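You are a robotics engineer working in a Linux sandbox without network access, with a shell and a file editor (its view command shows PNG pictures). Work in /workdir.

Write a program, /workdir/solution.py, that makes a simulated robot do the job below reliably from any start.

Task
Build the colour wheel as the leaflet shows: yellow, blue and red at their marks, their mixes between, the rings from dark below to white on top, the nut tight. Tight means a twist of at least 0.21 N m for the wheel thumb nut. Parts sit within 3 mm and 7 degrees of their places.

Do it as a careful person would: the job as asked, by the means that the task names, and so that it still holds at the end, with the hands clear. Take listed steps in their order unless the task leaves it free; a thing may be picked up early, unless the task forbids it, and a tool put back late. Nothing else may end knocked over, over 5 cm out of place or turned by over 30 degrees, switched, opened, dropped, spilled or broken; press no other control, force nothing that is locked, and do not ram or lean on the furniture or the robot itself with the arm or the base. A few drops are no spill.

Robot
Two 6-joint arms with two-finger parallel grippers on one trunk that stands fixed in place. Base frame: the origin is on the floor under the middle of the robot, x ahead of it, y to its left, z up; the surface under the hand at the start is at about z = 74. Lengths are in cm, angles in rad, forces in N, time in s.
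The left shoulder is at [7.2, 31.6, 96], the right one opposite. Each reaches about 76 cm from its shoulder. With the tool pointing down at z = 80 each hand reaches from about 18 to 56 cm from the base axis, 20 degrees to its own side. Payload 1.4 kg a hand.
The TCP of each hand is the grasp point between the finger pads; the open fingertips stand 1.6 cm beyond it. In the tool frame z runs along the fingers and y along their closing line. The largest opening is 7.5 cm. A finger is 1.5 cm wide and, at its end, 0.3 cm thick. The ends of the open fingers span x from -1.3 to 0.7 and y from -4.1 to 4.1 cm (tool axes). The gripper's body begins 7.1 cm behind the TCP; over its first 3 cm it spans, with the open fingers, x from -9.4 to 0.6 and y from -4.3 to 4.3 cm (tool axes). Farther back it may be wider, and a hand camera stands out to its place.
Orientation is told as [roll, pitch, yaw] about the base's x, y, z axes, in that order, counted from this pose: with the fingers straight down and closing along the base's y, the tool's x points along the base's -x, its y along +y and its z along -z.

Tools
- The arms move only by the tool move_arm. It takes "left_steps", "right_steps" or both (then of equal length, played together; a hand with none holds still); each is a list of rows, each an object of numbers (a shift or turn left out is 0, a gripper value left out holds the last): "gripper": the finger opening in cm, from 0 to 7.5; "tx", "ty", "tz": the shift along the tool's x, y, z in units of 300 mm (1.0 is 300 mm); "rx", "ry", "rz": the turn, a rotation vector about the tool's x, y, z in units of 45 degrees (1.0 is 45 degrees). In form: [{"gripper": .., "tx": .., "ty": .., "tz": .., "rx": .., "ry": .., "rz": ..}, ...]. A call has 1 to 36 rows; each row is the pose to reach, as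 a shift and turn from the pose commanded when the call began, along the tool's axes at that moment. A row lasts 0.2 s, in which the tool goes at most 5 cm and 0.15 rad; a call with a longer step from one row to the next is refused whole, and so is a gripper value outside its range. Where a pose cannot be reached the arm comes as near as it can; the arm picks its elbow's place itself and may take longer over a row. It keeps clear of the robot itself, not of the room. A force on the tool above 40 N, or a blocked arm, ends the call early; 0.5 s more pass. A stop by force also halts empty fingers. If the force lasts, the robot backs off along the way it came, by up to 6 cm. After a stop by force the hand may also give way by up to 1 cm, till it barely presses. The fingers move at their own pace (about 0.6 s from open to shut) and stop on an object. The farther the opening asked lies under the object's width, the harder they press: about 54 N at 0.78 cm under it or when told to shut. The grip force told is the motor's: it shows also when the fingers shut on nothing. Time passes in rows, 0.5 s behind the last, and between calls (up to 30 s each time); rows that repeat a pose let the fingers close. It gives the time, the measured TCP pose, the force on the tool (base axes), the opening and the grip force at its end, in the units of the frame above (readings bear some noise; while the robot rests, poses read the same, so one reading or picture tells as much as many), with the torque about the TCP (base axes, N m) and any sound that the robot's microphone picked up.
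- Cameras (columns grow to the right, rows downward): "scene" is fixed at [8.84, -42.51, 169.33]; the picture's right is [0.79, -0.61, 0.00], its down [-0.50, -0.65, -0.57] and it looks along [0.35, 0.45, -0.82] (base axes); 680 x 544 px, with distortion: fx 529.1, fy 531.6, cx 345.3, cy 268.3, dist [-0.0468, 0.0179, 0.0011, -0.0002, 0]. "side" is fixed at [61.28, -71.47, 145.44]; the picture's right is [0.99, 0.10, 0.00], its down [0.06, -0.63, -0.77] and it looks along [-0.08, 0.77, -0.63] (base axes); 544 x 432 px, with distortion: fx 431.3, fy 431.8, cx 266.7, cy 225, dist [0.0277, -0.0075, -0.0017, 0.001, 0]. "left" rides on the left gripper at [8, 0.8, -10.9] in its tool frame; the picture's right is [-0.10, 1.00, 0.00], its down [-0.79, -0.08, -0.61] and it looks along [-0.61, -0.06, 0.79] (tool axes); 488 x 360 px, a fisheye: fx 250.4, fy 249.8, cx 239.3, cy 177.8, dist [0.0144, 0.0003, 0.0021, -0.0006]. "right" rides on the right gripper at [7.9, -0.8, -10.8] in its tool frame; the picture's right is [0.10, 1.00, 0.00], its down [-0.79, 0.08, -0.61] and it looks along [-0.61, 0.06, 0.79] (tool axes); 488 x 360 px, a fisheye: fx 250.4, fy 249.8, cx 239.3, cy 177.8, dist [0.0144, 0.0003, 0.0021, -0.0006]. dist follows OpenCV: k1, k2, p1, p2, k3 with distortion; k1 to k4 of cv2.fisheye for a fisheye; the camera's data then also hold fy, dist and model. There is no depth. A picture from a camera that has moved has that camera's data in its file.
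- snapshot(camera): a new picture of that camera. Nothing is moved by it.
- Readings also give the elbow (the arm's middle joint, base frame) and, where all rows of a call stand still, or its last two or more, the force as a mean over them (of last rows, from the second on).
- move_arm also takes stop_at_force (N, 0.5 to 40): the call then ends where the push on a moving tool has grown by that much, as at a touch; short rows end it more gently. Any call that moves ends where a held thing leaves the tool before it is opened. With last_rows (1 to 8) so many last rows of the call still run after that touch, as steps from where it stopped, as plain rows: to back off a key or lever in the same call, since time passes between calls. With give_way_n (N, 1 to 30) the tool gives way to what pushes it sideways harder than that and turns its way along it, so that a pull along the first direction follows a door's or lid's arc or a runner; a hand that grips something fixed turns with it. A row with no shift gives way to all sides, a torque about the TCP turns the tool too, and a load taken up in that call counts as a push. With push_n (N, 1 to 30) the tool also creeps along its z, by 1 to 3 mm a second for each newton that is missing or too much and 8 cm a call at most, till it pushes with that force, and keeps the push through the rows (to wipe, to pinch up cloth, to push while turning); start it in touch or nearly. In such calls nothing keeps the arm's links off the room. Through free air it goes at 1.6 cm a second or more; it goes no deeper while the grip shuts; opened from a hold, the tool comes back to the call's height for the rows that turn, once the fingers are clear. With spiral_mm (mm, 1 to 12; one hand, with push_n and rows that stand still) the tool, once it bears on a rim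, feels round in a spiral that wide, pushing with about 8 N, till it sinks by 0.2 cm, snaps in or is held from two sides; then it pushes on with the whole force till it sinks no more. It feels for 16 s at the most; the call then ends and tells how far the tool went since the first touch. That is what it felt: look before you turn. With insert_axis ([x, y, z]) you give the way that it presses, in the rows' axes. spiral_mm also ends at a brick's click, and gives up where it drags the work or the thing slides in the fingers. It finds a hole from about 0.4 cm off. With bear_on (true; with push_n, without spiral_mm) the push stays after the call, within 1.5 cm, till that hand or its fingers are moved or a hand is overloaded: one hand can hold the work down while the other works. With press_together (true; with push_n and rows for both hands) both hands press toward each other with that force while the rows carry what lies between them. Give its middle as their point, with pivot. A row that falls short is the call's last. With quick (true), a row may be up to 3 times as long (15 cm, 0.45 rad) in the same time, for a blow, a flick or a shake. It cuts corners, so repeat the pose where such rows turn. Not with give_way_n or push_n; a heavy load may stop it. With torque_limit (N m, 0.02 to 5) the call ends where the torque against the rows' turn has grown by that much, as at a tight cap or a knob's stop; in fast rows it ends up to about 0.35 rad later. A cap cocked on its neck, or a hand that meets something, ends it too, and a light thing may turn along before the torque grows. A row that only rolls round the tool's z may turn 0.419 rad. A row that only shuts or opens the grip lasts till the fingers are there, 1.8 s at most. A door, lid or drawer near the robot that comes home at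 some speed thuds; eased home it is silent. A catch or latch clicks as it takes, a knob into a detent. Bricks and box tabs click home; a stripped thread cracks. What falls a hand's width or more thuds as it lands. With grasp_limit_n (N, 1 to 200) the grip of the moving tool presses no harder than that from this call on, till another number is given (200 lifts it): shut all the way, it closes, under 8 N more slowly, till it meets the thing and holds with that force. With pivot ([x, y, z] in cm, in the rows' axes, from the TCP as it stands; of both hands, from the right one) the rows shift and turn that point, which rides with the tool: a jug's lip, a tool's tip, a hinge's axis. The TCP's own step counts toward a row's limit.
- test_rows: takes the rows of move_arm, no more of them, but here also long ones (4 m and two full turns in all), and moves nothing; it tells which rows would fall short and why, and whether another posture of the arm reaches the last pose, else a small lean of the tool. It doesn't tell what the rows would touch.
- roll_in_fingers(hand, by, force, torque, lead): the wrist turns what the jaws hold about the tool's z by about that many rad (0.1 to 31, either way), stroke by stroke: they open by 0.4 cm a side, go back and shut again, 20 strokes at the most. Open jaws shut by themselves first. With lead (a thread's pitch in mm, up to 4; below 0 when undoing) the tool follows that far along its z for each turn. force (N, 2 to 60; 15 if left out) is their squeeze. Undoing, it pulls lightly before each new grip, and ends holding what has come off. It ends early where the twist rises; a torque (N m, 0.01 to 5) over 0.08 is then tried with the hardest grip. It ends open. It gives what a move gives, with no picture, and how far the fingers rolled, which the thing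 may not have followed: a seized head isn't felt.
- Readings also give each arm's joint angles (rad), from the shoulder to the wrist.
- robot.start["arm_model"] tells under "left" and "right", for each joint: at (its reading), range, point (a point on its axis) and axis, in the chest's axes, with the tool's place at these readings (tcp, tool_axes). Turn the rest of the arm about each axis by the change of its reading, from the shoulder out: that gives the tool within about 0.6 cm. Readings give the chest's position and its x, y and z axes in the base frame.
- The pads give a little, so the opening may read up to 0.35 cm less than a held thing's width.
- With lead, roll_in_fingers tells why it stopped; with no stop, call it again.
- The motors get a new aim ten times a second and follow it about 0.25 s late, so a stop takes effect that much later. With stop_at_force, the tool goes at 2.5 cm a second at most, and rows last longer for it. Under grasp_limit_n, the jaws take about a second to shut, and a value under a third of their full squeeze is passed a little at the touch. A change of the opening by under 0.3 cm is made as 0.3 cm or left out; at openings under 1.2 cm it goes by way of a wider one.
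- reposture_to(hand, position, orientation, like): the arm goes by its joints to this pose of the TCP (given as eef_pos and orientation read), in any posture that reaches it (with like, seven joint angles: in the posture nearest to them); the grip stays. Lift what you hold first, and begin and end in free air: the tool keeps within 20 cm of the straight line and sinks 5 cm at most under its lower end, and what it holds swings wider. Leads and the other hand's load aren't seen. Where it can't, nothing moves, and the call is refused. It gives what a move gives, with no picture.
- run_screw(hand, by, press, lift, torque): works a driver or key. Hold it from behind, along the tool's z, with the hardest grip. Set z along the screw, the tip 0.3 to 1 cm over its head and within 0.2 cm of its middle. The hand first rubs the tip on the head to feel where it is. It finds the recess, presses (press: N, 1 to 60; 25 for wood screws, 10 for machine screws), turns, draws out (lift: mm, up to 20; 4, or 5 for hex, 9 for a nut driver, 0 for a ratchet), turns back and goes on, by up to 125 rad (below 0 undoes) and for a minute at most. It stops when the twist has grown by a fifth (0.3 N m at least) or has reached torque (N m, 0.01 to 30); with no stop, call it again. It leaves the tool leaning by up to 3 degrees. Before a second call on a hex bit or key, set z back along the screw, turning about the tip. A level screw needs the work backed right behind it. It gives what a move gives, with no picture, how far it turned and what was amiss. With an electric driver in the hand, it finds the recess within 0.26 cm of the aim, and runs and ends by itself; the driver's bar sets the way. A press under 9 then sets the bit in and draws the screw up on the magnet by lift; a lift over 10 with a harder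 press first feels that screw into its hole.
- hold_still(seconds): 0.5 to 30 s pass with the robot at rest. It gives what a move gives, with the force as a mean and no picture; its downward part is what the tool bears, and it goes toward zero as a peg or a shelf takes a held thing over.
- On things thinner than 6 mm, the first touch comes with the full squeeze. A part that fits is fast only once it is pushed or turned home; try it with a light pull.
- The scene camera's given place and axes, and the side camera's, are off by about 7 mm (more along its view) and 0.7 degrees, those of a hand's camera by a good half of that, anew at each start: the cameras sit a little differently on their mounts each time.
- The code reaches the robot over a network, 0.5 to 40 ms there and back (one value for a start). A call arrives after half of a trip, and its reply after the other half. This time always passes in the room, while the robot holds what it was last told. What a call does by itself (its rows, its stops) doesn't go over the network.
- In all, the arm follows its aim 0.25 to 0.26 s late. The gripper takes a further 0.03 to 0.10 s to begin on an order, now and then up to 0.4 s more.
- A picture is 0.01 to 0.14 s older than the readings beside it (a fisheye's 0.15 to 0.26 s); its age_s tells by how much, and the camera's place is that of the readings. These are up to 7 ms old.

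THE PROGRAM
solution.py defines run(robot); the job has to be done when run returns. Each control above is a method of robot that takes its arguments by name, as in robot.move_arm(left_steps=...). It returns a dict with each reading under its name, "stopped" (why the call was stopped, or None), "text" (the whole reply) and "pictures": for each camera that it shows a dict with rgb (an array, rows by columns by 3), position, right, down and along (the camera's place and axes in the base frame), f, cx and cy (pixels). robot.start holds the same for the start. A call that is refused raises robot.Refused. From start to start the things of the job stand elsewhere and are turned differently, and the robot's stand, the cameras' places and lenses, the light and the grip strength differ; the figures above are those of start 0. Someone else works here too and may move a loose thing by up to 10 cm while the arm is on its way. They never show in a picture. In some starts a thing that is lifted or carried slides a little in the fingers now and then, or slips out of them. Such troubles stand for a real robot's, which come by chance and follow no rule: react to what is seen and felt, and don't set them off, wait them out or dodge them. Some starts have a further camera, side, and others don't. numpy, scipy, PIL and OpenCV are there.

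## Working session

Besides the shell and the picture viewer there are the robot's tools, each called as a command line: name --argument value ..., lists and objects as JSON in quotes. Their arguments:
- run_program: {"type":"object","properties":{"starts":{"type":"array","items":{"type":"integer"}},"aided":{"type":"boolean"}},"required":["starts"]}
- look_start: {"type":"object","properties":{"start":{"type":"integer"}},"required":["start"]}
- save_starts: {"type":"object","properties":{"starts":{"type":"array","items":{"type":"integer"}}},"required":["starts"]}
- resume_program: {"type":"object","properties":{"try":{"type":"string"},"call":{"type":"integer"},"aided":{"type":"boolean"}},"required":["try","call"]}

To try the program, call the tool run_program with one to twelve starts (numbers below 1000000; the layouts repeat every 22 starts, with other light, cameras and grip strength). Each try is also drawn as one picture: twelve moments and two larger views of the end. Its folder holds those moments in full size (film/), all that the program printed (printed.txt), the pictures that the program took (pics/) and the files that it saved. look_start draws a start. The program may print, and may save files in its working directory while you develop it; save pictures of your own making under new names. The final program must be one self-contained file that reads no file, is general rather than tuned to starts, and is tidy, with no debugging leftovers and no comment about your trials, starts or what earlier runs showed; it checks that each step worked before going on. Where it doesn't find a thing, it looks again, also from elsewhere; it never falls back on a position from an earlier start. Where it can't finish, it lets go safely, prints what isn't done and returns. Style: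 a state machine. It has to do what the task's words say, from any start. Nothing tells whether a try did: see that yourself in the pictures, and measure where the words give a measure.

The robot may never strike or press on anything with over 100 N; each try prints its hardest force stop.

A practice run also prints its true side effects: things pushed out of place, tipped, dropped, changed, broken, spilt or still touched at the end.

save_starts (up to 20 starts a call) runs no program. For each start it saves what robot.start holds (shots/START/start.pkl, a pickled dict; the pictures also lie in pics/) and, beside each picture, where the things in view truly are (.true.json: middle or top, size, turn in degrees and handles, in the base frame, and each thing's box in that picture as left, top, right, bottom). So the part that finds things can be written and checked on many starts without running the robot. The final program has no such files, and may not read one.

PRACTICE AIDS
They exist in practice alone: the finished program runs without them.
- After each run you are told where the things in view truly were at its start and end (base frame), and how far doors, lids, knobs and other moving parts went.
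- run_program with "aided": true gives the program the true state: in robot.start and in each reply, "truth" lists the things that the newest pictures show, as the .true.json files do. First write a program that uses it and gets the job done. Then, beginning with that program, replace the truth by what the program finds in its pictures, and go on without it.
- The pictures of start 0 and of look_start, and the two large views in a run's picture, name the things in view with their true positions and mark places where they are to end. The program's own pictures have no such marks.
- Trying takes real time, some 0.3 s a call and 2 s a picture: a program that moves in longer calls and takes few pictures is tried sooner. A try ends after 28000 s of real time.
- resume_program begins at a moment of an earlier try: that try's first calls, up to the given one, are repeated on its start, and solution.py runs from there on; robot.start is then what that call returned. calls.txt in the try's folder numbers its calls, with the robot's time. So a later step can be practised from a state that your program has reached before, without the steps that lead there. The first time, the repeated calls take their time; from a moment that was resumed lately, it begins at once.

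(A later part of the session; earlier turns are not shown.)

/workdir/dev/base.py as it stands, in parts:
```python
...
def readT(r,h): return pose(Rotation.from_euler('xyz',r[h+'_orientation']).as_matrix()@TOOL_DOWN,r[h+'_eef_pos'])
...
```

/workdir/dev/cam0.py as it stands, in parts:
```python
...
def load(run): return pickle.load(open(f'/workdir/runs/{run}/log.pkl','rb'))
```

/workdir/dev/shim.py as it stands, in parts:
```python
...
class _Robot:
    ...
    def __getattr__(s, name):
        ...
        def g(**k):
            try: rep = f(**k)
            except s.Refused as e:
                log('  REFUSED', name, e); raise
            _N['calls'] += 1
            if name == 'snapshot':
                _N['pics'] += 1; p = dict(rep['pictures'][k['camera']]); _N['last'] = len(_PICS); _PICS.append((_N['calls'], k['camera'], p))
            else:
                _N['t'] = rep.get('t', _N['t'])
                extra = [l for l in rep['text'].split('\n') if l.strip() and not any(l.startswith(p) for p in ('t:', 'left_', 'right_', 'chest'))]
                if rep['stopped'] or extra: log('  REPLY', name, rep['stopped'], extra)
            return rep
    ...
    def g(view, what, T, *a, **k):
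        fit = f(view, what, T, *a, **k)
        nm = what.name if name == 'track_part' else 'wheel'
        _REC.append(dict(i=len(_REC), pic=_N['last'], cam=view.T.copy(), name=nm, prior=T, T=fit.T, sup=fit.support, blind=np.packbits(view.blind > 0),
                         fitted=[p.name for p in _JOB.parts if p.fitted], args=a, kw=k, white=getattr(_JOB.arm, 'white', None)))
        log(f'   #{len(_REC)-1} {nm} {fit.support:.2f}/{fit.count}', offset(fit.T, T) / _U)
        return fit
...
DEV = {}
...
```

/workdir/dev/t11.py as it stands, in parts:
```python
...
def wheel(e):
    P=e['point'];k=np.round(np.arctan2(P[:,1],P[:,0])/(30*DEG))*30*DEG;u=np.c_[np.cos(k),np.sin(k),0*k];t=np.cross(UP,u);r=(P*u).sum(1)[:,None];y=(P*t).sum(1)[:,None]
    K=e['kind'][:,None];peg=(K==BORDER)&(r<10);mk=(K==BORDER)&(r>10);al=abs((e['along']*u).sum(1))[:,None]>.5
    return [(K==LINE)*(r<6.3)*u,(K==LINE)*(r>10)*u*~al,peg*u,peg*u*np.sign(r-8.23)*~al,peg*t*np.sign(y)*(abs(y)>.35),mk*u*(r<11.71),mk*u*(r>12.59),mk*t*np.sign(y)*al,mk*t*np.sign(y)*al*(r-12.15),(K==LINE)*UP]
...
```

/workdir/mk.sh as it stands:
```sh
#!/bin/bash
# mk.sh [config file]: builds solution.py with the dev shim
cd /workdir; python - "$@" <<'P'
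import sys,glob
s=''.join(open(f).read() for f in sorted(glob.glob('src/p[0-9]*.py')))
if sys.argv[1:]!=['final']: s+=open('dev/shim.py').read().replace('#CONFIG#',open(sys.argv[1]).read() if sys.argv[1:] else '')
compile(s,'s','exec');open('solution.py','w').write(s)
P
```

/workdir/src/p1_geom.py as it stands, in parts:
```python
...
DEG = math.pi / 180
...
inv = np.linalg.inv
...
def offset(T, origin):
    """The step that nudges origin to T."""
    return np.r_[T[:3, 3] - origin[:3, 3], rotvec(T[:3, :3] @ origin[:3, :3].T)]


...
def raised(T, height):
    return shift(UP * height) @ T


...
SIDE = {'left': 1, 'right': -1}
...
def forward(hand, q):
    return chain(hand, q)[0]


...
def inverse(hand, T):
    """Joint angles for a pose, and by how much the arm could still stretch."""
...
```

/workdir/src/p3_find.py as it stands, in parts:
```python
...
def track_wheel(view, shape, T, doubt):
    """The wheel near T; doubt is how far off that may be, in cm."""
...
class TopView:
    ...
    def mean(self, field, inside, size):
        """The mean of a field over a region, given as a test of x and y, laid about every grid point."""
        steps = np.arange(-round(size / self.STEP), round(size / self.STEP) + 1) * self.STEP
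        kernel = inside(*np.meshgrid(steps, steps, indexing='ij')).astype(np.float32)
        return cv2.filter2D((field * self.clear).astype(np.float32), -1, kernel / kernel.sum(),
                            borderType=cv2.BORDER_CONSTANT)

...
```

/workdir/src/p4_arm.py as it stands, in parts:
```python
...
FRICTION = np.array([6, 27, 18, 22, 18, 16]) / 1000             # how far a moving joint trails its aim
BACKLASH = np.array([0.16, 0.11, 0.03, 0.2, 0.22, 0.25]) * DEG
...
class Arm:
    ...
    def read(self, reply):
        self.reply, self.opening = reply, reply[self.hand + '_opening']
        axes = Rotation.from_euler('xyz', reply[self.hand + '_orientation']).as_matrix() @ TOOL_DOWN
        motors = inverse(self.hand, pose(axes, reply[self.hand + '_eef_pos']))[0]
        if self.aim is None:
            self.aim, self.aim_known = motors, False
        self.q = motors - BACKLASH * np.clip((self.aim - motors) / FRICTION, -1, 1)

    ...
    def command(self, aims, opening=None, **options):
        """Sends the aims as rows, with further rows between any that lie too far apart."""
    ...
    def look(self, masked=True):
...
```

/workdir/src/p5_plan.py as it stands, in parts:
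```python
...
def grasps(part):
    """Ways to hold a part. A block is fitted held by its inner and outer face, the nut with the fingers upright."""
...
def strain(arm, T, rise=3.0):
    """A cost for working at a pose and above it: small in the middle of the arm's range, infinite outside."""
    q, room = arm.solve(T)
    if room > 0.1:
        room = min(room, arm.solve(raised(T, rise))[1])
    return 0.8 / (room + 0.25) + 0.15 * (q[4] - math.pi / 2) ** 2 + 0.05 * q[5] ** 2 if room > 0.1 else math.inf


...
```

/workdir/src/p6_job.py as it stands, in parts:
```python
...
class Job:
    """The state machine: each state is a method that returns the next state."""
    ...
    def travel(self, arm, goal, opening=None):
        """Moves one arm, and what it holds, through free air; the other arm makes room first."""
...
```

```bash
cd /workdir; cut -c1-170 runs/007_start1/log.txt | head -190
```

```text
S begin None c0 t0 
  REPLY move_arm None ["left joints allow a turn about the tool's z of: [2.094, -2.094]"]
  c2 l n12 at [21.99 49.79 99.77] miss [-0.01 -0.21 -0.23 -0.65  0.45  0.27] op7.50
  REPLY move_arm None ["right joints allow a turn about the tool's z of: [2.094, -2.094]"]
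  c4 r n12 at [ 22.08 -49.93  99.65] miss [ 0.08  0.07 -0.35  0.5   0.45  0.08] op7.50
S survey None c4 t8 
   found {'red': (0.82, [37.0, -16.0]), 'blue': (0.81, [47.0, 45.0]), 'yellow': (0.95, [53.0, 30.0]), 'orange': (0.75, [59.0, -25.0]), 'violet': (0.99, [66.0, 23.0]), 'gr
S calibrate None c5 t8 
  REPLY move_arm None ["left joints allow a turn about the tool's z of: [1.92, -2.094]"]
  c6 l n23 at [40.29 -0.57 94.07] miss [ 0.2  -0.03  0.47 -0.46 -0.62 -0.17] op7.50
   #0 wheel 0.87/423 [ 1.63 -3.12  1.05 -1.62 -2.66  0.9 ]
  REPLY move_arm None ["left joints allow a turn about the tool's z of: [2.618, -1.571]"]
  c9 l n12 at [41.94  0.82 89.46] miss [-0.07  0.02 -0.39  0.33  0.5  -0.27] op7.50
   #1 wheel 0.82/386 [ 0.11  0.17  0.18  0.17 -0.32  0.1 ]
  REPLY move_arm None ["left joints allow a turn about the tool's z of: [3.316, -0.698]"]
  c11 l n15 at [48.43 11.39 90.7 ] miss [-0.1   0.06  0.12  0.03  0.12 -0.1 ] op7.50
   #2 wheel 0.91/297 [-0.22 -0.18 -0.25 -0.23  0.14 -0.32]
  REPLY move_arm None ["left joints allow a turn about the tool's z of: [3.491, -0.524]"]
  c13 l n15 at [39.01 11.08 85.93] miss [ 0.06  0.07  0.1  -0.1   0.13  0.34] op7.50
   #3 wheel 0.79/346 [ 0.02 -0.09 -0.02  0.13  0.06 -0.04]
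  REPLY move_arm None ["left joints allow a turn about the tool's z of: [3.316, -0.873]"]
  c15 l n9 at [48.93 16.55 82.54] miss [ 0.11  0.07  0.08  0.09 -0.04  0.38] op7.50
   #4 wheel 0.84/262 [-0.19 -0.1   0.01 -0.25  0.25 -0.08]
  REPLY move_arm None ["left joints allow a turn about the tool's z of: [3.316, -0.873]"]
  c17 l n11 at [56.22 17.36 89.83] miss [ 0.   -0.05  0.13 -0.06 -0.19 -0.14] op7.50
   #5 wheel 0.89/291 [-0.27  0.07 -0.15  0.13  0.27 -0.05]
  REPLY move_arm None ["left joints allow a turn about the tool's z of: [1.047, -3.142]"]
  REPLY move_arm None ["left joints allow a turn about the tool's z of: [0.698, -3.491]"]
  c20 l n35 at [33.16  5.81 86.52] miss [-0.15  0.04  0.05 -0.21  0.04  0.17] op7.50
   #6 wheel 0.85/217 [ 0.01  0.21 -0.09  0.2   0.01  0.21]
  REPLY move_arm None ["left joints allow a turn about the tool's z of: [0.524, -3.665]"]
  c22 l n8 at [39.25 10.03 91.22] miss [ 0.09  0.01  0.13  0.21 -0.07 -0.23] op7.50
   #7 wheel 0.90/281 [-0.07 -0.1  -0.16 -0.09  0.14 -0.26]
  REPLY move_arm None ["left joints allow a turn about the tool's z of: [0.349, -3.84]"]
  c24 l n8 at [49.17 10.93 88.29] miss [-0.14  0.03 -0.27  0.15  0.21 -0.06] op7.50
   #8 wheel 0.88/353 [ 0.07 -0.09  0.08 -0.29 -0.34 -0.1 ]
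  REPLY move_arm None ["left joints allow a turn about the tool's z of: [0.175, -0.524]"]
  c26 l n12 at [53.02 15.04 92.94] miss [ 0.11 -0.08  0.06  0.37 -0.25 -0.01] op7.50
   #9 wheel 0.82/367 [ 0.04  0.14 -0.15  0.17 -0.18  0.04]
  REPLY move_arm None ["left joints allow a turn about the tool's z of: [1.222, 0.0]"]
  c28 l n23 at [39.17 -5.04 85.29] miss [-0.07 -0.05 -0.29 -0.13 -0.04  0.07] op7.50
   #10 wheel 0.92/311 [-0.15  0.06 -0.02  0.21  0.15 -0.2 ]
  REPLY move_arm None ["left joints allow a turn about the tool's z of: [2.269, -2.094]"]
  c30 l n35 at [ 22.23  50.04 100.2 ] miss [ 0.23  0.04  0.2   0.41 -0.73 -0.34] op7.50
  REPLY move_arm None ["right joints allow a turn about the tool's z of: [2.094, -1.92]"]
  c31 r n23 at [44.99  0.31 96.11] miss [-0.03 -0.15  0.32  0.29 -0.22  0.08] op7.50
   #11 wheel 0.89/290 [ 1.91 -2.39 -0.05 -3.15 -0.85  2.57]
  REPLY move_arm None ["right joints allow a turn about the tool's z of: [1.396, -2.618]"]
  c34 r n11 at [48.53  1.77 89.99] miss [ 0.02  0.06  0.42  0.23 -0.67 -0.01] op7.50
   #12 wheel 0.93/403 [ 0.02  0.09  0.09 -0.23  0.28  0.35]
  REPLY move_arm None ["right joints allow a turn about the tool's z of: [0.698, -3.491]"]
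  c36 r n15 at [43.08 -4.57 90.3 ] miss [-0.03 -0.22 -0.29 -0.29  0.26  0.03] op7.50
   #13 wheel 0.88/347 [ 0.14  0.08 -0.06  0.3   0.42  0.3 ]
  REPLY move_arm None ["right joints allow a turn about the tool's z of: [0.349, -3.84]"]
  c38 r n7 at [40.11  3.96 85.74] miss [ 0.02  0.24 -0.13  0.01  0.23  0.28] op7.50
   #14 wheel 0.82/354 [-0.01 -0.24  0.05 -0.32  0.1  -0.37]
  REPLY move_arm None ["right joints allow a turn about the tool's z of: [0.175, -3.84]"]
  c40 r n8 at [41.05  8.65 88.2 ] miss [-0.   -0.07 -0.01  0.    0.31 -0.02] op7.50
   #15 wheel 0.84/382 [-0.19 -0.11 -0.04 -0.24  0.28  0.17]
  REPLY move_arm None ["right joints allow a turn about the tool's z of: [0.698, -0.175]"]
  c42 r n14 at [48.91 -7.18 92.94] miss [-0.07  0.05  0.09 -0.17  0.   -0.14] op7.50
   #16 wheel 0.93/381 [-0.05  0.25  0.05  0.41  0.06  0.1 ]
  REPLY move_arm None ["right joints allow a turn about the tool's z of: [1.047, -3.142]"]
  c44 r n12 at [ 47.63 -10.41  85.78] miss [-0.24  0.06 -0.28 -0.2   0.73 -0.01] op7.50
   #17 wheel 0.89/373 [ 0.01 -0.02 -0.07 -0.06  0.09  0.19]
  REPLY move_arm None ["right joints allow a turn about the tool's z of: [3.84, -0.349]"]
  REPLY move_arm None ["right joints allow a turn about the tool's z of: [3.84, -0.349]"]
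  c47 r n37 at [49.9  -3.81 94.21] miss [-0.04 -0.02 -0.3  -0.34  0.22 -0.02] op7.50
   #18 wheel 0.92/274 [ 0.14 -0.01 -0.03  0.06 -0.25 -0.09]
  REPLY move_arm None ["right joints allow a turn about the tool's z of: [3.665, -0.524]"]
  c49 r n16 at [38.08 -0.61 83.21] miss [-0.01  0.12  0.04  0.19  0.21  0.02] op7.50
   #19 wheel 0.89/255 [ 0.04 -0.12 -0.02 -0.16 -0.04 -0.06]
  REPLY move_arm None ["right joints allow a turn about the tool's z of: [3.316, -0.698]"]
  c51 r n13 at [40.84  4.86 88.74] miss [-0.19  0.17 -0.06 -0.15  0.05 -0.11] op7.50
   #20 wheel 0.93/377 [-0.11 -0.    0.14 -0.13 -0.12  0.08]
  REPLY move_arm None ["right joints allow a turn about the tool's z of: [0.349, -0.524]"]
  c53 r n9 at [47.1   2.21 92.38] miss [-0.05 -0.06 -0.01  0.21  0.12 -0.05] op7.50
   #21 wheel 0.92/403 [-0.09 -0.14 -0.06 -0.11  0.02 -0.14]
S draw_wheel None c54 t111 
  REPLY move_arm None ["right joints allow a turn about the tool's z of: [2.094, -2.094]"]
  REPLY move_arm None ["right joints allow a turn about the tool's z of: [2.094, -2.094]"]
  c56 r n36 at [ 22.07 -49.9  100.22] miss [ 0.07  0.1   0.22  0.02 -0.16  0.48] op7.50
  REPLY move_arm None ["left joints allow a turn about the tool's z of: [2.094, -2.094]"]
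  c57 l n27 at [52.16  3.07 86.85] miss [-0.07  0.14 -0.17  0.49 -0.02 -0.22] op7.50
   #22 wheel 0.89/293 [ 0.06 -0.09  0.17 -0.31 -0.25  0.04]
  REPLY move_arm None ["left joints allow a turn about the tool's z of: [2.094, -1.92]"]
  c59 l n6 at [52.2   2.85 81.25] miss [-0.08 -0.    0.06  0.05 -0.19  0.02] op7.50
  REPLY move_arm None ["left joints allow a turn about the tool's z of: [2.094, -1.92]"]
  c60 grip (0,) op0.96 51.2
  REPLY move_arm None ["left joints allow a turn about the tool's z of: [2.269, -1.92]"]
  c61 l n11 at [47.19  3.51 81.26] miss [ 2.56  0.66  0.08 -2.25 -3.52  5.36] F [-5.  0. -0.] op0.97
  REPLY move_arm None ["left joints allow a turn about the tool's z of: [2.269, -1.92]"]
  c62 l n5 at [46.05  3.07 81.22] miss [ 1.43  0.22  0.04 -1.7  -2.24  2.54] F [-9.61 -1.19 -0.  ] op0.97
  REPLY move_arm None ["left joints allow a turn about the tool's z of: [2.269, -1.92]"]
  c63 l n3 at [45.65  2.85 81.24] miss [ 1.03 -0.01  0.06 -1.51 -1.65  1.73] F [-12.19  -1.58  -0.  ] op0.97
  REPLY move_arm None ["left joints allow a turn about the tool's z of: [2.269, -1.92]"]
  c64 l n3 at [45.46  2.77 81.25] miss [ 0.84 -0.08  0.07 -1.47 -1.5   1.24] F [-14.04  -1.57  -0.  ] op0.97
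  REPLY move_arm None ["left joints allow a turn about the tool's z of: [2.269, -1.92]"]
  c65 l n3 at [45.4   2.72 81.26] miss [ 0.77 -0.14  0.08 -1.43 -1.4   0.99] F [-15.56  -1.42  -0.  ] op0.97
  REPLY move_arm None ["left joints allow a turn about the tool's z of: [2.269, -1.92]"]
  c66 l n3 at [45.68  3.22 81.26] miss [ 0.28  0.5   0.    0.39 -0.26  0.71] op0.97
  REPLY move_arm None ["left joints allow a turn about the tool's z of: [2.269, -1.92]"]
  c67 grip (7.5,) op7.46 0.0
  REPLY move_arm None ["left joints allow a turn about the tool's z of: [2.269, -1.92]"]
  c68 l n8 at [45.22  2.76 88.83] miss [ 0.03  0.2  -0.4   0.12  0.48  0.27] op7.46
   #23 wheel 0.88/257 [ 0.3   0.11  0.04  0.02 -0.06  9.4 ]
S choose None c69 t144 
S inspect red c69 t144 
  REPLY move_arm None ["left joints allow a turn about the tool's z of: [2.269, -2.094]"]
  c70 l n26 at [ 22.33  49.98 100.53] miss [ 0.33 -0.02  0.53  0.91 -1.21 -0.06] op7.46
  REPLY move_arm None ["right joints allow a turn about the tool's z of: [2.269, -1.92]"]
  c71 r n18 at [ 38.77 -14.89  87.45] miss [-0.02 -0.2  -0.27  0.28  0.32  0.01] op7.50
   #24 red 0.94/63 [ 0.01 -0.01 -0.2   4.57 -0.38  1.75]
S decide red c72 t155 
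S pick red c72 t155 left cost3.1 lean25 finalTrue op7.1 stopNone at[ 37.05 -15.52  75.31] tilt26
  REPLY move_arm None ["right joints allow a turn about the tool's z of: [2.094, -2.094]"]
  c73 r n18 at [ 22.03 -50.06 100.29] miss [ 0.03 -0.06  0.29 -0.69 -0.34 -0.15] op7.50
  REPLY move_arm None ["left joints allow a turn about the tool's z of: [0.0, -0.524]"]
  REPLY move_arm None ["left joints allow a turn about the tool's z of: [0.175, -0.524]"]
  c75 l n34 at [ 36.11 -15.59  79.16] miss [-0.07  0.11 -0.21  0.42  0.03  0.09] op7.06
   #25 red 0.85/70 [-0.15 -0.26  0.62 -4.3  -0.91 -0.75]
  REPLY move_arm None ["left joints allow a turn about the tool's z of: [0.524, -0.698]"]
  c77 l n3 at [ 35.87 -15.62  78.02] miss [-0.14  0.25 -0.77  1.01  0.42 -0.15] op7.06
  REPLY move_arm None ["left joints allow a turn about the tool's z of: [0.524, -0.698]"]
  c78 l n1 at [ 35.98 -15.87  78.45] miss [-0.03 -0.   -0.34  0.18  0.18 -0.15] op7.06
  REPLY move_arm None ["left joints allow a turn about the tool's z of: [0.524, -0.524]"]
  c79 l n1 at [ 35.93 -15.88  79.12] miss [-0.09 -0.01  0.33 -0.24  0.3   0.11] op7.06
  REPLY move_arm None ["left joints allow a turn about the tool's z of: [0.524, -0.698]"]
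  c80 l n1 at [ 35.81 -15.31  77.75] miss [-0.21  0.56 -1.03  1.79  0.45 -0.  ] op7.06
  REPLY move_arm None ["left joints allow a turn about the tool's z of: [0.524, -0.698]"]
  c81 l n2 at [ 36.16 -16.17  77.61] miss [ 0.14 -0.3   0.63 -0.68 -0.25 -0.1 ] op7.06
  REPLY move_arm None ["left joints allow a turn about the tool's z of: [0.698, -0.698]"]
  c82 l n1 at [ 36.05 -16.11  77.37] miss [ 0.03 -0.24  0.38 -0.55 -0.18 -0.32] op7.06
  REPLY move_arm None ["left joints allow a turn about the tool's z of: [0.524, -0.698]"]
  c83 l n1 at [ 35.99 -15.93  76.81] miss [-0.03 -0.06 -0.17  0.03  0.18 -0.33] op7.06
  REPLY move_arm None ["left joints allow a turn about the tool's z of: [0.524, -0.524]"]
  c84 l n1 at [ 36.31 -16.09  77.55] miss [ 0.3  -0.22  0.56 -0.21 -0.63  0.07] op7.06
  REPLY move_arm None ["left joints allow a turn about the tool's z of: [0.524, -0.524]"]
  c85 grip (0,) op5.21 51.9
  REPLY move_arm None ["left joints allow a turn about the tool's z of: [0.349, -0.524]"]
  c86 l n4 at [ 36.37 -16.09  80.18] miss [ 0.07  0.03 -0.41  0.07 -0.13 -0.  ] op5.21
   #26 red 0.67/44 [-0.11 -0.03  0.13  0.12  1.38 -0.22]
S fit_block red c87 t180 
  REPLY move_arm None ["left joints allow a turn about the tool's z of: [0.349, -3.84]"]
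  REPLY move_arm None ["left joints allow a turn about the tool's z of: [0.0, -4.189]"]
  c89 l n48 at [40.66 10.28 82.37] miss [ 0.13 -0.15 -0.25 -0.21 -0.66  0.17] op5.19
   #27 red 0.62/41 [ 0.01 -0.01 -0.02  0.06  0.32 -0.15]
   #28 red 0.80/54 [ 0.18 -0.31 -0.3  -1.51 -0.35 -1.1 ]
   #29 wheel 0.84/207 [ 0.03 -0.11  0.04  0.06 -0.04  0.18]
  REPLY move_arm None ["left joints allow a turn about the tool's z of: [0.0, -4.189]"]
  c91 l n3 at [40.36 10.05 81.28] miss [-0.28  0.35 -0.4  -0.07  0.82  0.29] op5.19
  REPLY move_arm None ["left joints allow a turn about the tool's z of: [0.0, -4.189]"]
  c92 l n1 at [41.14  9.46 82.24] miss [ 0.51 -0.24  0.57 -0.07 -0.75 -0.06] op5.19
  REPLY move_arm None ["left joints allow a turn about the tool's z of: [0.0, -4.189]"]
  c93 l n1 at [41.14  9.72 82.06] miss [ 0.5   0.02  0.38 -0.17 -0.97  0.48] op5.19
  REPLY move_arm None ["left joints allow a turn about the tool's z of: [0.0, -4.189]"]
  c94 l n1 at [40.59  9.71 81.29] miss [-0.05  0.01 -0.39 -0.09  0.36  0.45] op5.19
   #30 red 0.83/56 [ 0.   -0.01 -0.01  0.11 -0.01  0.14]
   #31 wheel 0.85/187 [-0.25 -0.   -0.24  0.18  0.41 -0.13]
  REPLY move_arm None ["left joints allow a turn about the tool's z of: [0.0, -4.189]"]
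  c96 l n2 at [40.42  9.61 80.8 ] miss [-0.01 -0.09 -0.05 -0.09 -0.2  -0.24] op5.19
  REPLY move_arm None ["left joints allow a turn about the tool's z of: [0.0, -4.189]"]
  c97 l n1 at [40.57  9.7  80.76] miss [ 0.14 -0.   -0.09 -0.26 -0.47 -0.54] op5.19
  REPLY move_arm None ["left joints allow a turn about the tool's z of: [0.0, -4.189]"]
  c98 l n1 at [40.52  9.64 80.82] miss [ 0.09 -0.06 -0.03 -0.07 -0.43 -0.32] op5.19
  REPLY move_arm None ["left joints allow a turn about the tool's z of: [0.0, -4.189]"]
  c99 l n1 at [40.52  9.7  80.83] miss [ 0.1   0.   -0.02 -0.03 -0.29  0.13] op5.19
   #32 red 0.81/55 [ 0.   -0.   -0.    0.11  0.06  0.01]
   #33 wheel 0.79/171 [ 0.25 -0.04  0.1  -0.11 -0.1  -0.08]
  REPLY move_arm None ["left joints allow a turn about the tool's z of: [0.0, -4.189]"]
  c101 l n2 at [40.24  9.74 81.6 ] miss [-0.41  0.06  0.59  0.15  0.73  0.19] op5.19
  REPLY move_arm None ["left joints allow a turn about the tool's z of: [0.0, -4.189]"]
  c102 l n1 at [40.44  9.64 81.15] miss [-0.22 -0.05  0.15  0.    0.22 -0.62] op5.19
  REPLY move_arm None ["left joints allow a turn about the tool's z of: [0.0, -4.189]"]
  c103 l n1 at [40.59  9.66 80.84] miss [-0.07 -0.03 -0.17  0.13  0.16  0.03] op5.19
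  REPLY move_arm None ["left joints allow a turn about the tool's z of: [0.0, -4.189]"]
  c104 l n1 at [40.66  9.85 80.93] miss [ 0.01  0.17 -0.08  0.31  0.22  0.33] op5.19
   #34 red 0.83/57 [ 0.   -0.   -0.    0.15  0.    0.11]
   #35 wheel 0.77/171 [-0.03 -0.03  0.14 -0.15 -0.01  0.01]
  REPLY move_arm None ["left joints allow a turn about the tool's z of: [0.0, -4.189]"]
  c106 l n2 at [40.73  9.7  80.94] miss [ 0.1   0.05 -0.11  0.04  0.11  0.19] op5.19
  REPLY move_arm None ["left joints allow a turn about the tool's z of: [0.0, -4.189]"]
  c107 l n1 at [40.64  9.62 81.08] miss [ 0.02 -0.03  0.03 -0.13 -0.02  0.2 ] op5.19
  REPLY move_arm None ["left joints allow a turn about the tool's z of: [0.0, -4.189]"]
  c108 l n1 at [40.54  9.52 81.07] miss [-0.08 -0.13  0.02 -0.14  0.15  0.06] op5.19
  REPLY move_arm None ["left joints allow a turn about the tool's z of: [0.0, -4.189]"]
  c109 l n1 at [40.54  9.78 80.99] miss [-0.08  0.12 -0.05  0.58 -0.02  0.05] op5.19
  REPLY move_arm None ["left joints allow a turn about the tool's z of: [0.0, -4.189]"]
  c110 l n7 at [40.61  9.89 80.78] miss [-0.02  0.24  1.44  0.    0.39  0.79] op5.19
  REPLY move_arm None ["left joints allow a turn about the tool's z of: [0.0, -4.189]"]
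```

```bash
cd /workdir/dev; sed -i "s/('t:', 'left_', 'right_', 'chest')/('t:', 'left_', 'right_', 'chest', 'left joints allow', 'right joints allow')/" shim.py; cat > t18.py <<'E'
exec(open('base.py').read())
D=pickle.load(open('/workdir/runs/007_start1/rec.pkl','rb'))
def mot(r,h): return inverse(h,readT(r,h))[0]
prev={}
np.set_printoptions(precision=1,suppress=True,linewidth=200,formatter={'float':lambda x:f'{x:6.1f}'})
for c in D['cmd']:
    h=c['hand'];m=mot(c['reply'],h)
    if h in prev and 74<c['call']<112:
        print(c['call'],len(c['path']),'daim',(c['aim']-c['aim0'])*1e3,'dq',(m-prev[h])*1e3,'trail',(c['aim']-m)*1e3)
    prev[h]=m
print(D['cmd'][40]['reply'])
E
python t18.py
```

```text
75 34 daim [-2017.6 1236.3 -1049.0 -402.2 -888.1 -1342.1] dq [-2002.3 1251.1 -1071.4 -362.9 -861.5 -1320.4] trail [  -4.4  -30.0   11.7  -21.5  -12.1   -8.8]
77 3 daim [  17.5 -122.4  274.0 -241.0   52.2   43.7] dq [   5.4 -111.2  274.4 -241.3   26.0   24.4] trail [   7.8  -41.2   11.3  -21.3   14.2   10.5]
78 1 daim [   0.7  -15.5    1.4   -1.9    0.0    0.0] dq [   0.7   -8.7    2.3   -7.8    1.6    0.1] trail [   7.8  -48.0   10.4  -15.4   12.6   10.4]
79 1 daim [   0.0   -6.8    1.1   41.2  -34.0  -29.5] dq [   0.0  -13.7   -1.1   18.8   -3.2  -12.9] trail [   7.8  -41.2   12.7    7.0  -18.2   -6.2]
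80 1 daim [   0.0   83.2    3.4  -37.4   -6.7   26.5] dq [  -1.0   29.0    1.7   -3.4  -10.0   10.7] trail [   8.8   13.0   14.3  -27.0  -15.0    9.6]
81 2 daim [  -0.3   11.2   13.4  -56.8   40.2    0.0] dq [   1.3    3.6    6.7  -55.6   12.1    1.1] trail [   7.2   20.6   20.9  -28.1   13.2    8.5]
82 1 daim [ -17.7    8.1    6.7    0.0    0.0    0.0] dq [  -6.0   -1.2   12.9  -10.7    0.9    3.0] trail [  -4.5   29.9   14.8  -17.4   12.3    5.5]
83 1 daim [   0.0   11.4  -32.5   39.9  -35.4  -21.6] dq [   0.4   11.9   -5.2    8.9   -4.5   -4.4] trail [  -4.9   29.4  -12.6   13.7  -18.5  -11.8]
84 1 daim [   0.6  -76.5   -1.9    7.7   -5.3   -8.1] dq [   1.0   -4.7  -21.8   15.2  -11.5   -4.4] trail [  -5.3  -42.4    7.3    6.2  -12.4  -15.5]
86 4 daim [  18.3  -46.1  -43.1   78.1    1.3    0.0] dq [   6.5  -40.8  -25.4   66.0   -0.4   -1.4] trail [   6.5  -47.8  -10.4   18.3  -10.7  -14.1]
89 48 daim [ 695.9 -324.2  571.8  312.9 1309.9 3396.5] dq [ 693.0 -403.5  558.7  336.9 1285.3 3367.4] trail [   9.3   31.5    2.7   -5.8   14.0   15.0]
91 3 daim [ -36.1   45.0  -65.5   60.8  -44.3    6.1] dq [ -15.8   48.5  -36.6   33.2  -12.0   12.6] trail [ -11.0   28.1  -26.2   21.9  -18.3    8.4]
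92 1 daim [  -7.2  -81.9  -16.0    4.2   -7.1  -34.7] dq [  -8.5   -3.8  -45.3   17.1  -11.4  -11.9] trail [  -9.7  -50.0    3.1    9.0  -14.1  -14.4]
93 1 daim [  24.2   -3.8   37.0  -47.0   38.5    0.0] dq [  10.2   -8.5   22.7  -23.5    7.4   -3.5] trail [   4.3  -45.3   17.4  -14.5   17.1  -10.9]
94 1 daim [ -23.0   83.5    7.6   32.0    5.5   30.4] dq [  -7.4   17.0   12.1    0.5    9.2    6.6] trail [ -11.3   21.2   13.0   17.0   13.4   12.9]
96 2 daim [  -3.2    4.8    9.9  -47.3  -36.4    4.6] dq [  -5.4    4.0   12.9  -20.3   -9.6    5.5] trail [  -9.1   22.1   10.0  -10.0  -13.5   12.0]
97 1 daim [  20.4    0.9  -16.9   37.8    0.0    0.0] dq [   7.8    0.6   -0.0    2.2   -1.2    7.2] trail [   3.5   22.4   -6.9   25.5  -12.3    4.9]
98 1 daim [ -18.2    0.0   -4.6    9.3   33.3  -35.7] dq [  -7.0   -1.0   -1.0    1.1    4.9  -13.1] trail [  -7.7   23.4  -10.5   33.7   16.1  -17.8]
99 1 daim [  17.0    2.0   -2.6    8.2    4.4   -3.9] dq [   6.2   -0.1    0.5   -0.4    2.2   -6.2] trail [   3.2   25.5  -13.6   42.3   18.3  -15.5]
101 2 daim [   2.5  -77.6   -3.5    2.8    2.5   41.4] dq [   1.3  -19.5   -2.7   24.8    6.5   10.4] trail [   4.3  -32.6  -14.5   20.2   14.3   15.5]
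102 1 daim [   1.7   76.2    0.0  -58.7  -38.5    5.4] dq [  -0.5   13.5    0.3  -19.8  -10.6   11.6] trail [   6.5   30.0  -14.7  -18.6  -13.6    9.2]
103 1 daim [   3.3    3.0    0.3  -10.0    0.0  -40.5] dq [   1.4    6.7    0.5  -11.5   -0.4  -17.6] trail [   8.5   26.3  -14.9  -17.1  -13.3  -13.6]
104 1 daim [   1.6  -66.5    0.5   45.1    0.0    0.0] dq [   4.1   -4.6   -2.0   10.3   -1.6   -1.2] trail [   5.9  -35.6  -12.5   17.6  -11.6  -12.4]
106 2 daim [ -21.9   -5.0   26.7  -45.0   36.2    0.0] dq [  -5.9    0.8   -1.2   -8.9   10.7   -0.0] trail [ -10.0  -41.4   15.5  -18.4   13.9  -12.4]
107 1 daim [  -2.6   -7.4    6.8   -1.5    0.0    0.0] dq [  -1.9   -7.2    7.0   -3.6    1.7   -1.4] trail [ -10.8  -41.6   15.3  -16.3   12.3  -11.0]
108 1 daim [   0.0   73.1  -31.9   41.8  -33.9    0.0] dq [  -2.6    5.2   -2.6    8.3   -4.7    0.2] trail [  -8.2   26.3  -14.0   17.2  -16.9  -11.2]
109 1 daim [  21.8    0.0    0.0    0.0   -5.1    0.0] dq [   5.9   -1.1    3.9   -0.4  -11.0   -1.9] trail [   7.8   27.3  -17.9   17.6  -11.0   -9.2]
110 7 daim [   1.9   27.3   53.6  -89.8   38.6   28.1] dq [   6.8    3.8    4.9  -13.2   17.4    4.4] trail [   2.8   50.8   30.8  -59.0   10.2   14.5]
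111 3 daim [ -24.5   39.7   23.4  -34.8  -38.8    7.6] dq [  -7.0    3.4   -0.3   -1.0   -3.1    7.2] trail [ -14.7   87.1   54.5  -92.8  -25.6   14.9]
{'stopped': None, 't': 171.3, 'left_eef_pos': [37.08, -18.7, 79.4], 'left_orientation': [-0.249, -0.874, 0.445], 'left_ft_force': [0.3, -2.7, -1.0], 'left_torque': [0.0, 0.02, 0.0], 'left_opening': 7.06, 'left_finger_force': 0.1, 'left_joint angles': [1.171, 1.18, 0.0, 0.869, 0.764, 2.426, 1.351], 'left_elbow': [16.31, 5.69, 106.11], 'right_eef_pos': [23.3, -51.07, 100.34], 'right_orientation': [-0.025, 0.026, -0.81], 'right_ft_force': [0.5, -1.0, -1.1], 'right_torque': [-0.02, -0.04, 0.0], 'right_opening': 7.5, 'right_finger_force': 0.0, 'right_joint angles': [-0.859, 0.195, 0.0, 1.522, 1.449, 1.597, -0.049], 'right_elbow': [10.69, -35.39, 121.89], "left joints allow a turn about the tool's z of": [0.524, -0.698], 'chest position': [-0.01, 0.01, 96.0], 'chest axes': [[1.0, 0.0, 0.0], [0.0, 1.0, 0.0], [0.0, 0.0, 1.0]]}
```

```bash
cd /workdir; grep -v "joints allow" runs/007_start1/log.txt | awk '/c111 /,0' | grep -v " n1 " | cut -c1-150 | head -120
```

```text
  c111 l n3 at [40.53  9.73 80.66] miss [-0.1   0.08  1.31 -0.23  0.47  0.3 ] F [-0. -0. -3.] op5.19
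  c112 l n2 at [40.92  9.13 82.06] miss [ 0.29 -0.53  0.31 -0.48 -0.46 -0.48] op5.19
   #36 red 0.84/56 [ 0.   -0.01 -0.03  0.14  0.87  0.05]
   #37 wheel 0.84/188 [ 0.01 -0.06  0.27 -0.18 -0.08  0.12]
  c114 l n3 at [40.25  9.51 81.87] miss [-0.37 -0.07  0.02  0.78  0.21 -0.64] op5.19
   #38 red 0.83/54 [-0.   -0.01 -0.    0.1   0.06  0.12]
   #39 wheel 0.84/185 [-0.06  0.05  0.11 -0.19  0.08  0.01]
  c119 l n3 at [40.2  9.8 80.9] miss [-0.37  0.17 -0.2   0.47  0.41 -0.1 ] op5.19
   #40 red 0.84/57 [ 0.   -0.   -0.01  0.09 -0.03 -0.07]
   #41 wheel 0.80/175 [ 0.17  0.09  0.14  0.06 -0.13  0.04]
  c124 l n2 at [40.94  9.61 81.27] miss [ 0.22 -0.07  0.25 -0.48 -0.7  -0.07] op5.19
   #42 red 0.82/53 [-0.01  0.01  0.01  0.12 -0.06 -0.09]
   #43 wheel 0.81/186 [-0.14 -0.08  0.1  -0.09 -0.01 -0.08]
  c129 l n2 at [40.34  9.82 81.01] miss [-0.26  0.17  0.02  0.18  0.1   0.13] op5.19
  c133 l n7 at [40.58  9.71 79.46] miss [-0.02  0.07  0.18 -0.03 -0.16 -0.01] op5.19
  c134 l n2 at [40.55  9.66 79.41] miss [-0.05  0.02  0.13 -0.04  0.15  0.06] F [-0. -0. -3.] op5.19
  c136 grip (5.890000000000001,) op5.89 0.0
  c137 l n4 at [40.49  9.81 82.89] miss [-0.1   0.06 -0.17  0.09  0.35 -0.04] op5.89
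S check red c137 t237 
   #44 wheel 0.67/211 [ 0.01  0.11  0.08 -0.01  0.13  0.07]
   #45 red 0.80/63 [ 0.12  0.18  0.05  0.69  0.05 -1.23]
S choose red c138 t237 
S inspect blue c138 t237 
  c139 l n35 at [49.13 45.69 88.21] miss [-0.   -0.31 -0.17 -0.38  0.55 -0.78] op7.48
   #46 blue 0.94/72 [-0.25  0.25 -0.25 -2.09 -4.72 -9.18]
S decide blue c140 t245 
S pick blue c140 t245 left cost1.0 lean20 finalTrue op7.1 stopNone at[47.07 45.57 75.91] tilt0
  c141 l n25 at [47.29 45.84 80.37] miss [ 0.23 -0.    0.13 -0.13 -0.34 -0.13] op7.10
   #47 blue 0.98/71 [-0.    0.08  0.17  0.76  0.08  0.32]
  c143 l n2 at [47.39 45.93 79.73] miss [ 0.33  0.01  0.52  0.26 -0.37  0.04] op7.10
  c147 l n3 at [46.73 45.87 77.47] miss [-0.32 -0.05  0.07 -0.2   0.42 -0.44] op7.10
  c151 grip (0,) op5.21 51.0
  c152 l n4 at [46.67 45.6  80.52] miss [-0.13 -0.07  0.07  0.14 -0.11  0.04] op5.21
   #48 blue 0.96/59 [-0.17 -0.24  0.02 -0.19  0.48 -0.34]
S fit_block blue c153 t262 
  c155 l n44 at [43.11 -5.17 81.49] miss [ 0.12  0.29 -0.62  0.65  0.18  0.07] op5.21
   #49 blue 0.80/52 [-0.04 -0.01  0.01 -0.17  0.28  0.43]
   #50 wheel 0.80/202 [ 0.16 -0.2   0.43 -0.31 -0.37 -0.2 ]
  c157 l n2 at [43.05 -5.26 81.27] miss [-0.09  0.14 -0.49  0.35  0.23  0.1 ] op5.21
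   #51 blue 0.82/52 [-0.03 -0.02  0.04  0.   -0.18  0.17]
   #52 wheel 0.84/218 [-0.13  0.18  0.2  -0.07 -0.18  0.19]
  c162 l n4 at [43.09 -5.18 81.07] miss [ 0.07  0.04  0.13 -0.19 -0.15 -0.24] op5.21
   #53 blue 0.74/50 [-0.01 -0.01  0.05 -0.02 -1.62  0.07]
   #54 wheel 0.80/197 [ 0.08 -0.15  0.24 -0.34 -0.36 -0.05]
  c167 l n2 at [43.05 -5.36 80.93] miss [-0.05 -0.01 -0.04 -0.06 -0.12 -0.29] op5.21
   #55 blue 0.77/50 [-0.03 -0.01  0.05 -0.05 -0.3  -0.06]
   #56 wheel 0.81/195 [ 0.01  0.06  0.2  -0.26 -0.3  -0.21]
  c170 l n2 at [43.06 -5.17 80.77] miss [ 0.01  0.09 -0.18  0.29  0.52  0.42] op5.21
  c174 l n7 at [42.98 -5.36 79.5 ] miss [-0.08 -0.09  0.25  0.06  0.07  0.08] op5.21
  c175 l n2 at [42.99 -5.32 79.3 ] miss [-0.06 -0.04  0.05 -0.03  0.1   0.41] F [-0. -0. -3.] op5.21
  c177 grip (5.91,) op5.89 0.1
  c178 l n4 at [43.16 -5.16 83.15] miss [ 0.19  0.22  0.17  0.2  -0.24 -0.29] op5.89
S check blue c178 t296 
   #57 wheel 0.73/241 [-0.07  0.2   0.22 -0.01 -0.09  0.42]
   #58 blue 0.87/72 [ 0.01  0.16  0.01 -0.77 -0.8  -0.63]
S choose blue c179 t296 
S inspect yellow c179 t296 
  c180 l n24 at [52.08 30.26 88.63] miss [-0.21 -0.06 -0.37  0.14  0.46 -0.5 ] op7.50
   #59 umber 0.95/49 [-0.08  0.29 -0.09  1.63 -0.27  4.37]
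   #60 sand 0.00/0 [ 0.  0.  0. -0.  0. -0.]
   #61 yellow 0.90/80 [-0.22  1.04 -0.6   0.31 -0.61 -0.71]
S decide yellow c181 t302 
S pick yellow c181 t302 left cost5.2 lean10 finalTrue op7.1 stop[49. 40.] at[52.28 31.36 76.03] tilt0
  c182 l n12 at [52.23 31.09 80.29] miss [ 0.04 -0.17  0.02 -0.24  0.12 -0.18] op7.10
   #62 yellow 1.00/77 [-0.29 -0.03  0.02 -0.06 -0.37 -0.08]
  c184 l n3 at [51.82 31.19 79.06] miss [-0.08 -0.04 -0.03  0.15  0.21  0.08] op7.10
  c185 l n3 at [51.91 31.26 77.34] miss [ 0.01  0.03  0.05  0.07 -0.12  0.2 ] op7.10
  c186 grip (0,) op5.21 52.3
  c187 l n4 at [52.19 31.22 80.36] miss [ 0.21 -0.01  0.   -0.19 -0.04  0.05] op5.21
   #63 yellow 0.96/59 [-0.02 -0.07 -0.02  0.05 -0.98 -0.35]
S set_down yellow c188 t311 
  c189 l n32 at [48.9  40.01 80.  ] miss [-0.11 -0.08  0.11 -0.45  0.18 -0.27] op5.21
   #64 yellow 0.93/56 [-0.01  0.    0.01  0.02  0.52 -0.11]
  c191 l n3 at [48.88 40.18 77.6 ] miss [-0.12  0.06 -0.19  0.15  0.16 -0.06] op5.21
  c195 l n3 at [49.15 40.21 77.36] miss [ 0.15  0.08  0.27  0.28 -0.2  -0.13] op5.21
  c197 grip (6.71,) op6.71 0.0
  c198 l n4 at [49.11 40.04 80.51] miss [-0.04 -0.08  0.05 -0.12 -0.22 -0.17] op6.71
S inspect yellow c198 t329 
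  c199 l n23 at [51.11 40.35 88.62] miss [ 0.07 -0.19  0.3  -0.22 -0.46  0.08] op7.50
   #65 yellow 0.81/64 [ 0.16 -0.03 -0.13  0.05 -0.27 -0.39]
S decide yellow c200 t334 
S pick yellow c200 t334 left cost1.7 lean35 finalTrue op7.1 stopNone at[49.31 40.07 75.97] tilt0
  c201 l n19 at [49.24 39.89 79.87] miss [-0.08  0.29 -0.43 -0.17  0.5   0.07] op7.10
   #66 yellow 0.91/75 [-0.1  -0.13  0.11  0.87  0.28 -0.18]
  c203 l n2 at [49.12 39.64 78.86] miss [-0.09  0.16 -0.35 -0.01  0.12  0.15] op7.10
  c207 l n3 at [48.93 39.37 77.21] miss [-0.28 -0.1  -0.2  -0.19  1.14 -0.15] op7.10
  c211 grip (0,) op5.17 51.9
  c212 l n4 at [49.36 39.41 80.77] miss [-0.44  0.03 -0.15 -0.02  0.43  0.15] op5.17
   #67 yellow 0.50/40 [ 0.11 -0.01 -0.13 -0.03 -1.54  0.24]
   #68 yellow 0.61/42 [ 0.04 -0.3  -0.02 -5.54 -0.4  -1.79]
S fit_block yellow c213 t350 
  c215 l n42 at [53.92  7.23 81.24] miss [-1.11  2.11 -1.37  4.51  3.9   1.94] op5.17
   #69 yellow 0.65/47 [-0.01 -0.03 -0.01  0.04  0.16  0.01]
   #70 yellow 0.83/55 [ 0.02 -0.28 -0.05  5.12  0.71  2.31]
   #71 wheel 0.75/279 [ 0.62 -0.62  0.2  -0.08 -0.08 -0.49]
  c217 l n9 at [55.5   3.33 81.57] miss [-0.27 -0.99 -0.43 -0.98  0.   -0.9 ] op5.17
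   #72 yellow 0.86/55 [-0.02 -0.02  0.02  0.18 -0.27  0.2 ]
   #73 wheel 0.65/193 [-0.58  0.38  0.12 -0.18 -0.35  0.13]
  c222 l n3 at [55.21  4.86 80.87] miss [ 0.03  0.12 -0.5  -0.1   0.38 -0.06] op5.17
   #74 yellow 0.83/52 [-0.05 -0.03  0.05  0.11  0.22 -0.12]
   #75 wheel 0.65/192 [-0.14 -0.03  0.16 -0.14 -0.18 -0.14]
  c227 l n7 at [55.06  4.77 80.93] miss [-0.01  0.01  1.34 -0.21 -0.47  0.35] op5.17
  c228 l n3 at [55.07  4.66 79.56] miss [-0.01 -0.1  -0.04  0.04  0.15 -0.03] F [-0. -0. -3.] op5.17
  c230 grip (5.87,) op5.88 0.0
  c231 l n4 at [54.81  4.97 82.08] miss [-0.4   0.03 -1.17  0.68  0.99 -0.64] op5.88
S check yellow c231 t379 
   #76 wheel 0.59/235 [-0.01  0.09  0.16  0.08 -0.1   0.17]
   #77 yellow 0.75/54 [ 0.01  0.22  0.21  1.08 -0.06 -0.13]
S choose yellow c232 t379 
S inspect orange c232 t379 
CUT
END {'calls': 232, 'pics': 58, 't': 378.9, 'states': 28, 'last': 57}
```

```bash
cd /workdir/dev; cat > t19.py <<'E'
exec(open('base.py').read())
D=pickle.load(open('/workdir/runs/007_start1/rec.pkl','rb'))
def qof(h,j):
    j=np.array(j,float)[[0,1,3,4,5,6]]
    return j*[-1,1,1,1,-1,-1]+[0,0,0,0,np.pi,0] if h=='left' else j
for h in SIDE:
    E=np.array([inverse(h,readT(c['reply'],h))[0]-qof(h,c['reply'][h+'_joint angles']) for c in D['cmd'] if c['hand']==h])*1e3
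    P=np.array([offset(readT(c['reply'],h),forward(h,qof(h,c['reply'][h+'_joint angles']))) for c in D['cmd'] if c['hand']==h])*[10,10,10,1e3,1e3,1e3]
    print(h,E.mean(0),E.std(0),P.mean(0),P.std(0))
for c in D['cmd']:
    if c['call'] in(215,217,231): print(c['call'],c['aim'],(c['aim']-c['q'])*1e3,c['path'][-1],c['reply']['left_ft_force'])
E
python t19.py
cat > c2.py <<'E'
def _exp(job):
    arm=job.arms[0];part=job.parts[0];g=[g for g in grasps(part) if g.final and abs(g.T[2,0]+math.sin(20*DEG))<.01]
    T=min((job.wheel@job.parts[k].seat@x.T for x in g[:1]+g[4:5] for k in (0,)),key=lambda T:strain(arm,T))
    job.travel(arm,raised(T,3),5.3);R=[]
    def rec(tag,pic=False):
        e=dict(tag=tag,aim=arm.aim.copy(),reply={k:v for k,v in arm.reply.items() if k not in('pictures','text')},q=arm.q.copy())
        if pic:
            v=arm.look();f=track_wheel(v,job.bare_wheel,job.wheel,.3);e['true']=job.wheel@inv(f.T)@arm.T;e['sup']=f.support
        R.append(e)
    rec('start',1);arm.command([arm.aim]*10);rec('hold',1)
    base=arm.q.copy();arm.command(np.linspace(arm.aim,base,6));rec('centre',1)
    for j in range(6):
        amp=(FRICTION[j]+BACKLASH[j])*1.3+.012
        xs=np.r_[np.linspace(0,-1,4)[1:],np.linspace(-1,1,11)[1:],np.linspace(1,-1,11)[1:],np.linspace(-1,.75,4)[1:],0]
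        for i,x in enumerate(xs):
            a=base.copy();a[j]+=amp*x;arm.command(np.linspace(arm.aim,a,3)[1:]);rec(('sweep',j),i in(2,8,10,12,18,20,22))
    for n in (1,2,4,8):
        for x in (-.045,.035,0):
            a=base.copy();a[1]+=x;arm.command(np.linspace(arm.aim,a,n+1)[1:]);rec(('step',n));arm.command([a]*3);rec(('rest',n))
    pickle.dump(dict(R=R,errors=arm.errors),open('exp.pkl','wb'))
Job.exp=_exp
DEV.update(resume=('007_start1',69),state='exp')
E
cd ..; ./mk.sh dev/c2.py
```

```text
left [-0.09 -0.09  0.23 -0.24 -0.05 -0.04] [0.69 1.38 2.52 1.9  0.9  0.98] [-0.01 -0.02 -0.02  0.04 -0.04 -0.04] [0.29 0.29 0.34 0.86 1.12 1.06]
right [-0.03 -0.07  0.15 -0.47 -0.25  0.21] [0.44 0.94 1.62 1.67 0.91 0.79] [ 0.11  0.04  0.01  0.42 -0.03 -0.05] [0.21 0.18 0.34 1.11 1.02 0.79]
215 [-0.41  1.4   0.3   1.23  2.14  1.01] [-24.57  47.71 -15.98 -49.05  67.93  25.39] [-0.4   1.38  0.23  1.25  2.13  0.99] [1.6, 3.2, 4.8]
217 [-0.43  1.16  0.66  0.88  2.12  0.88] [ -2.7  -45.67  12.14 -27.19  22.35 -14.5 ] [-0.41  1.19  0.64  0.93  2.08  0.9 ] [5.0, -0.8, -1.2]
231 [-0.41  1.1   0.71  0.93  2.09  0.92] [ -2.07 -37.22 -27.1   26.33  10.61  10.26] [-0.41  1.12  0.74  0.9   2.08  0.9 ] [0.6, 0.3, 0.0]
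```

resume_program --try "007_start1" --call 69

```text
start 1: the program ran to its end; ended at 337 s after 234 calls; force stops 0; side effects: none; picture: runs/008_start1/film.png
truly, at the start (base frame, cm): wheel base middle [54.0, 1.0, 80.8], turned -90.0 degrees; yellow colour block middle [53.5, 29.6, 76.1], turned -130.0 degrees; lime colour block middle [45.1, -30.2, 76.1], turned 57.0 degrees; green colour block middle [38.3, 18.7, 75.8], turned 171.0 degrees; teal colour block middle [52.9, -19.0, 76.1], turned -99.0 degrees; blue colour block middle [48.6, 43.6, 76.1], turned 93.0 degrees; indigo colour block middle [39.6, -44.8, 74.9], turned 72.0 degrees; violet colour block middle [66.6, 21.7, 76.1], turned -47.0 degrees; magenta colour block middle [69.7, -42.9, 75.9], turned -124.0 degrees; red colour block middle [38.7, -17.2, 75.8], turned -164.0 degrees; vermilion colour block middle [67.5, 32.5, 76.1], turned -86.0 degrees; orange colour block middle [60.7, -25.9, 76.1], turned -94.0 degrees; amber colour block middle [36.9, 30.0, 75.5], turned -47.0 degrees; black tone ring middle [62.0, -19.0, 76.0], turned -90.0 degrees; umber tone ring middle [53.0, 21.0, 76.0], turned -90.0 degrees; ochre tone ring middle [51.9, -45.3, 74.8], turned 55.0 degrees
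truly, at the end (base frame, cm): wheel base middle [47.8, 1.2, 80.8], turned -81.0 degrees; yellow colour block middle [53.2, 29.5, 76.1], turned -130.0 degrees; lime colour block middle [44.9, -30.3, 76.1], turned 57.0 degrees; green colour block middle [38.0, 18.6, 75.8], turned 172.0 degrees; teal colour block middle [52.7, -19.0, 76.1], turned -99.0 degrees; blue colour block middle [48.3, 43.6, 76.1], turned 94.0 degrees; indigo colour block middle [39.6, -44.8, 74.9], turned 72.0 degrees; violet colour block middle [66.3, 21.7, 76.1], turned -47.0 degrees; magenta colour block middle [69.5, -43.0, 75.8], turned -123.0 degrees; red colour block middle [38.4, -17.3, 75.8], turned -163.0 degrees; vermilion colour block middle [67.2, 32.5, 76.1], turned -86.0 degrees; orange colour block middle [60.4, -26.0, 76.1], turned -94.0 degrees; amber colour block middle [36.6, 30.0, 75.5], turned -48.0 degrees; black tone ring middle [61.7, -19.0, 76.0], turned -90.0 degrees; umber tone ring middle [52.7, 21.0, 76.0], turned -90.0 degrees; ochre tone ring middle [51.9, -45.3, 74.8], turned 55.0 degrees
```

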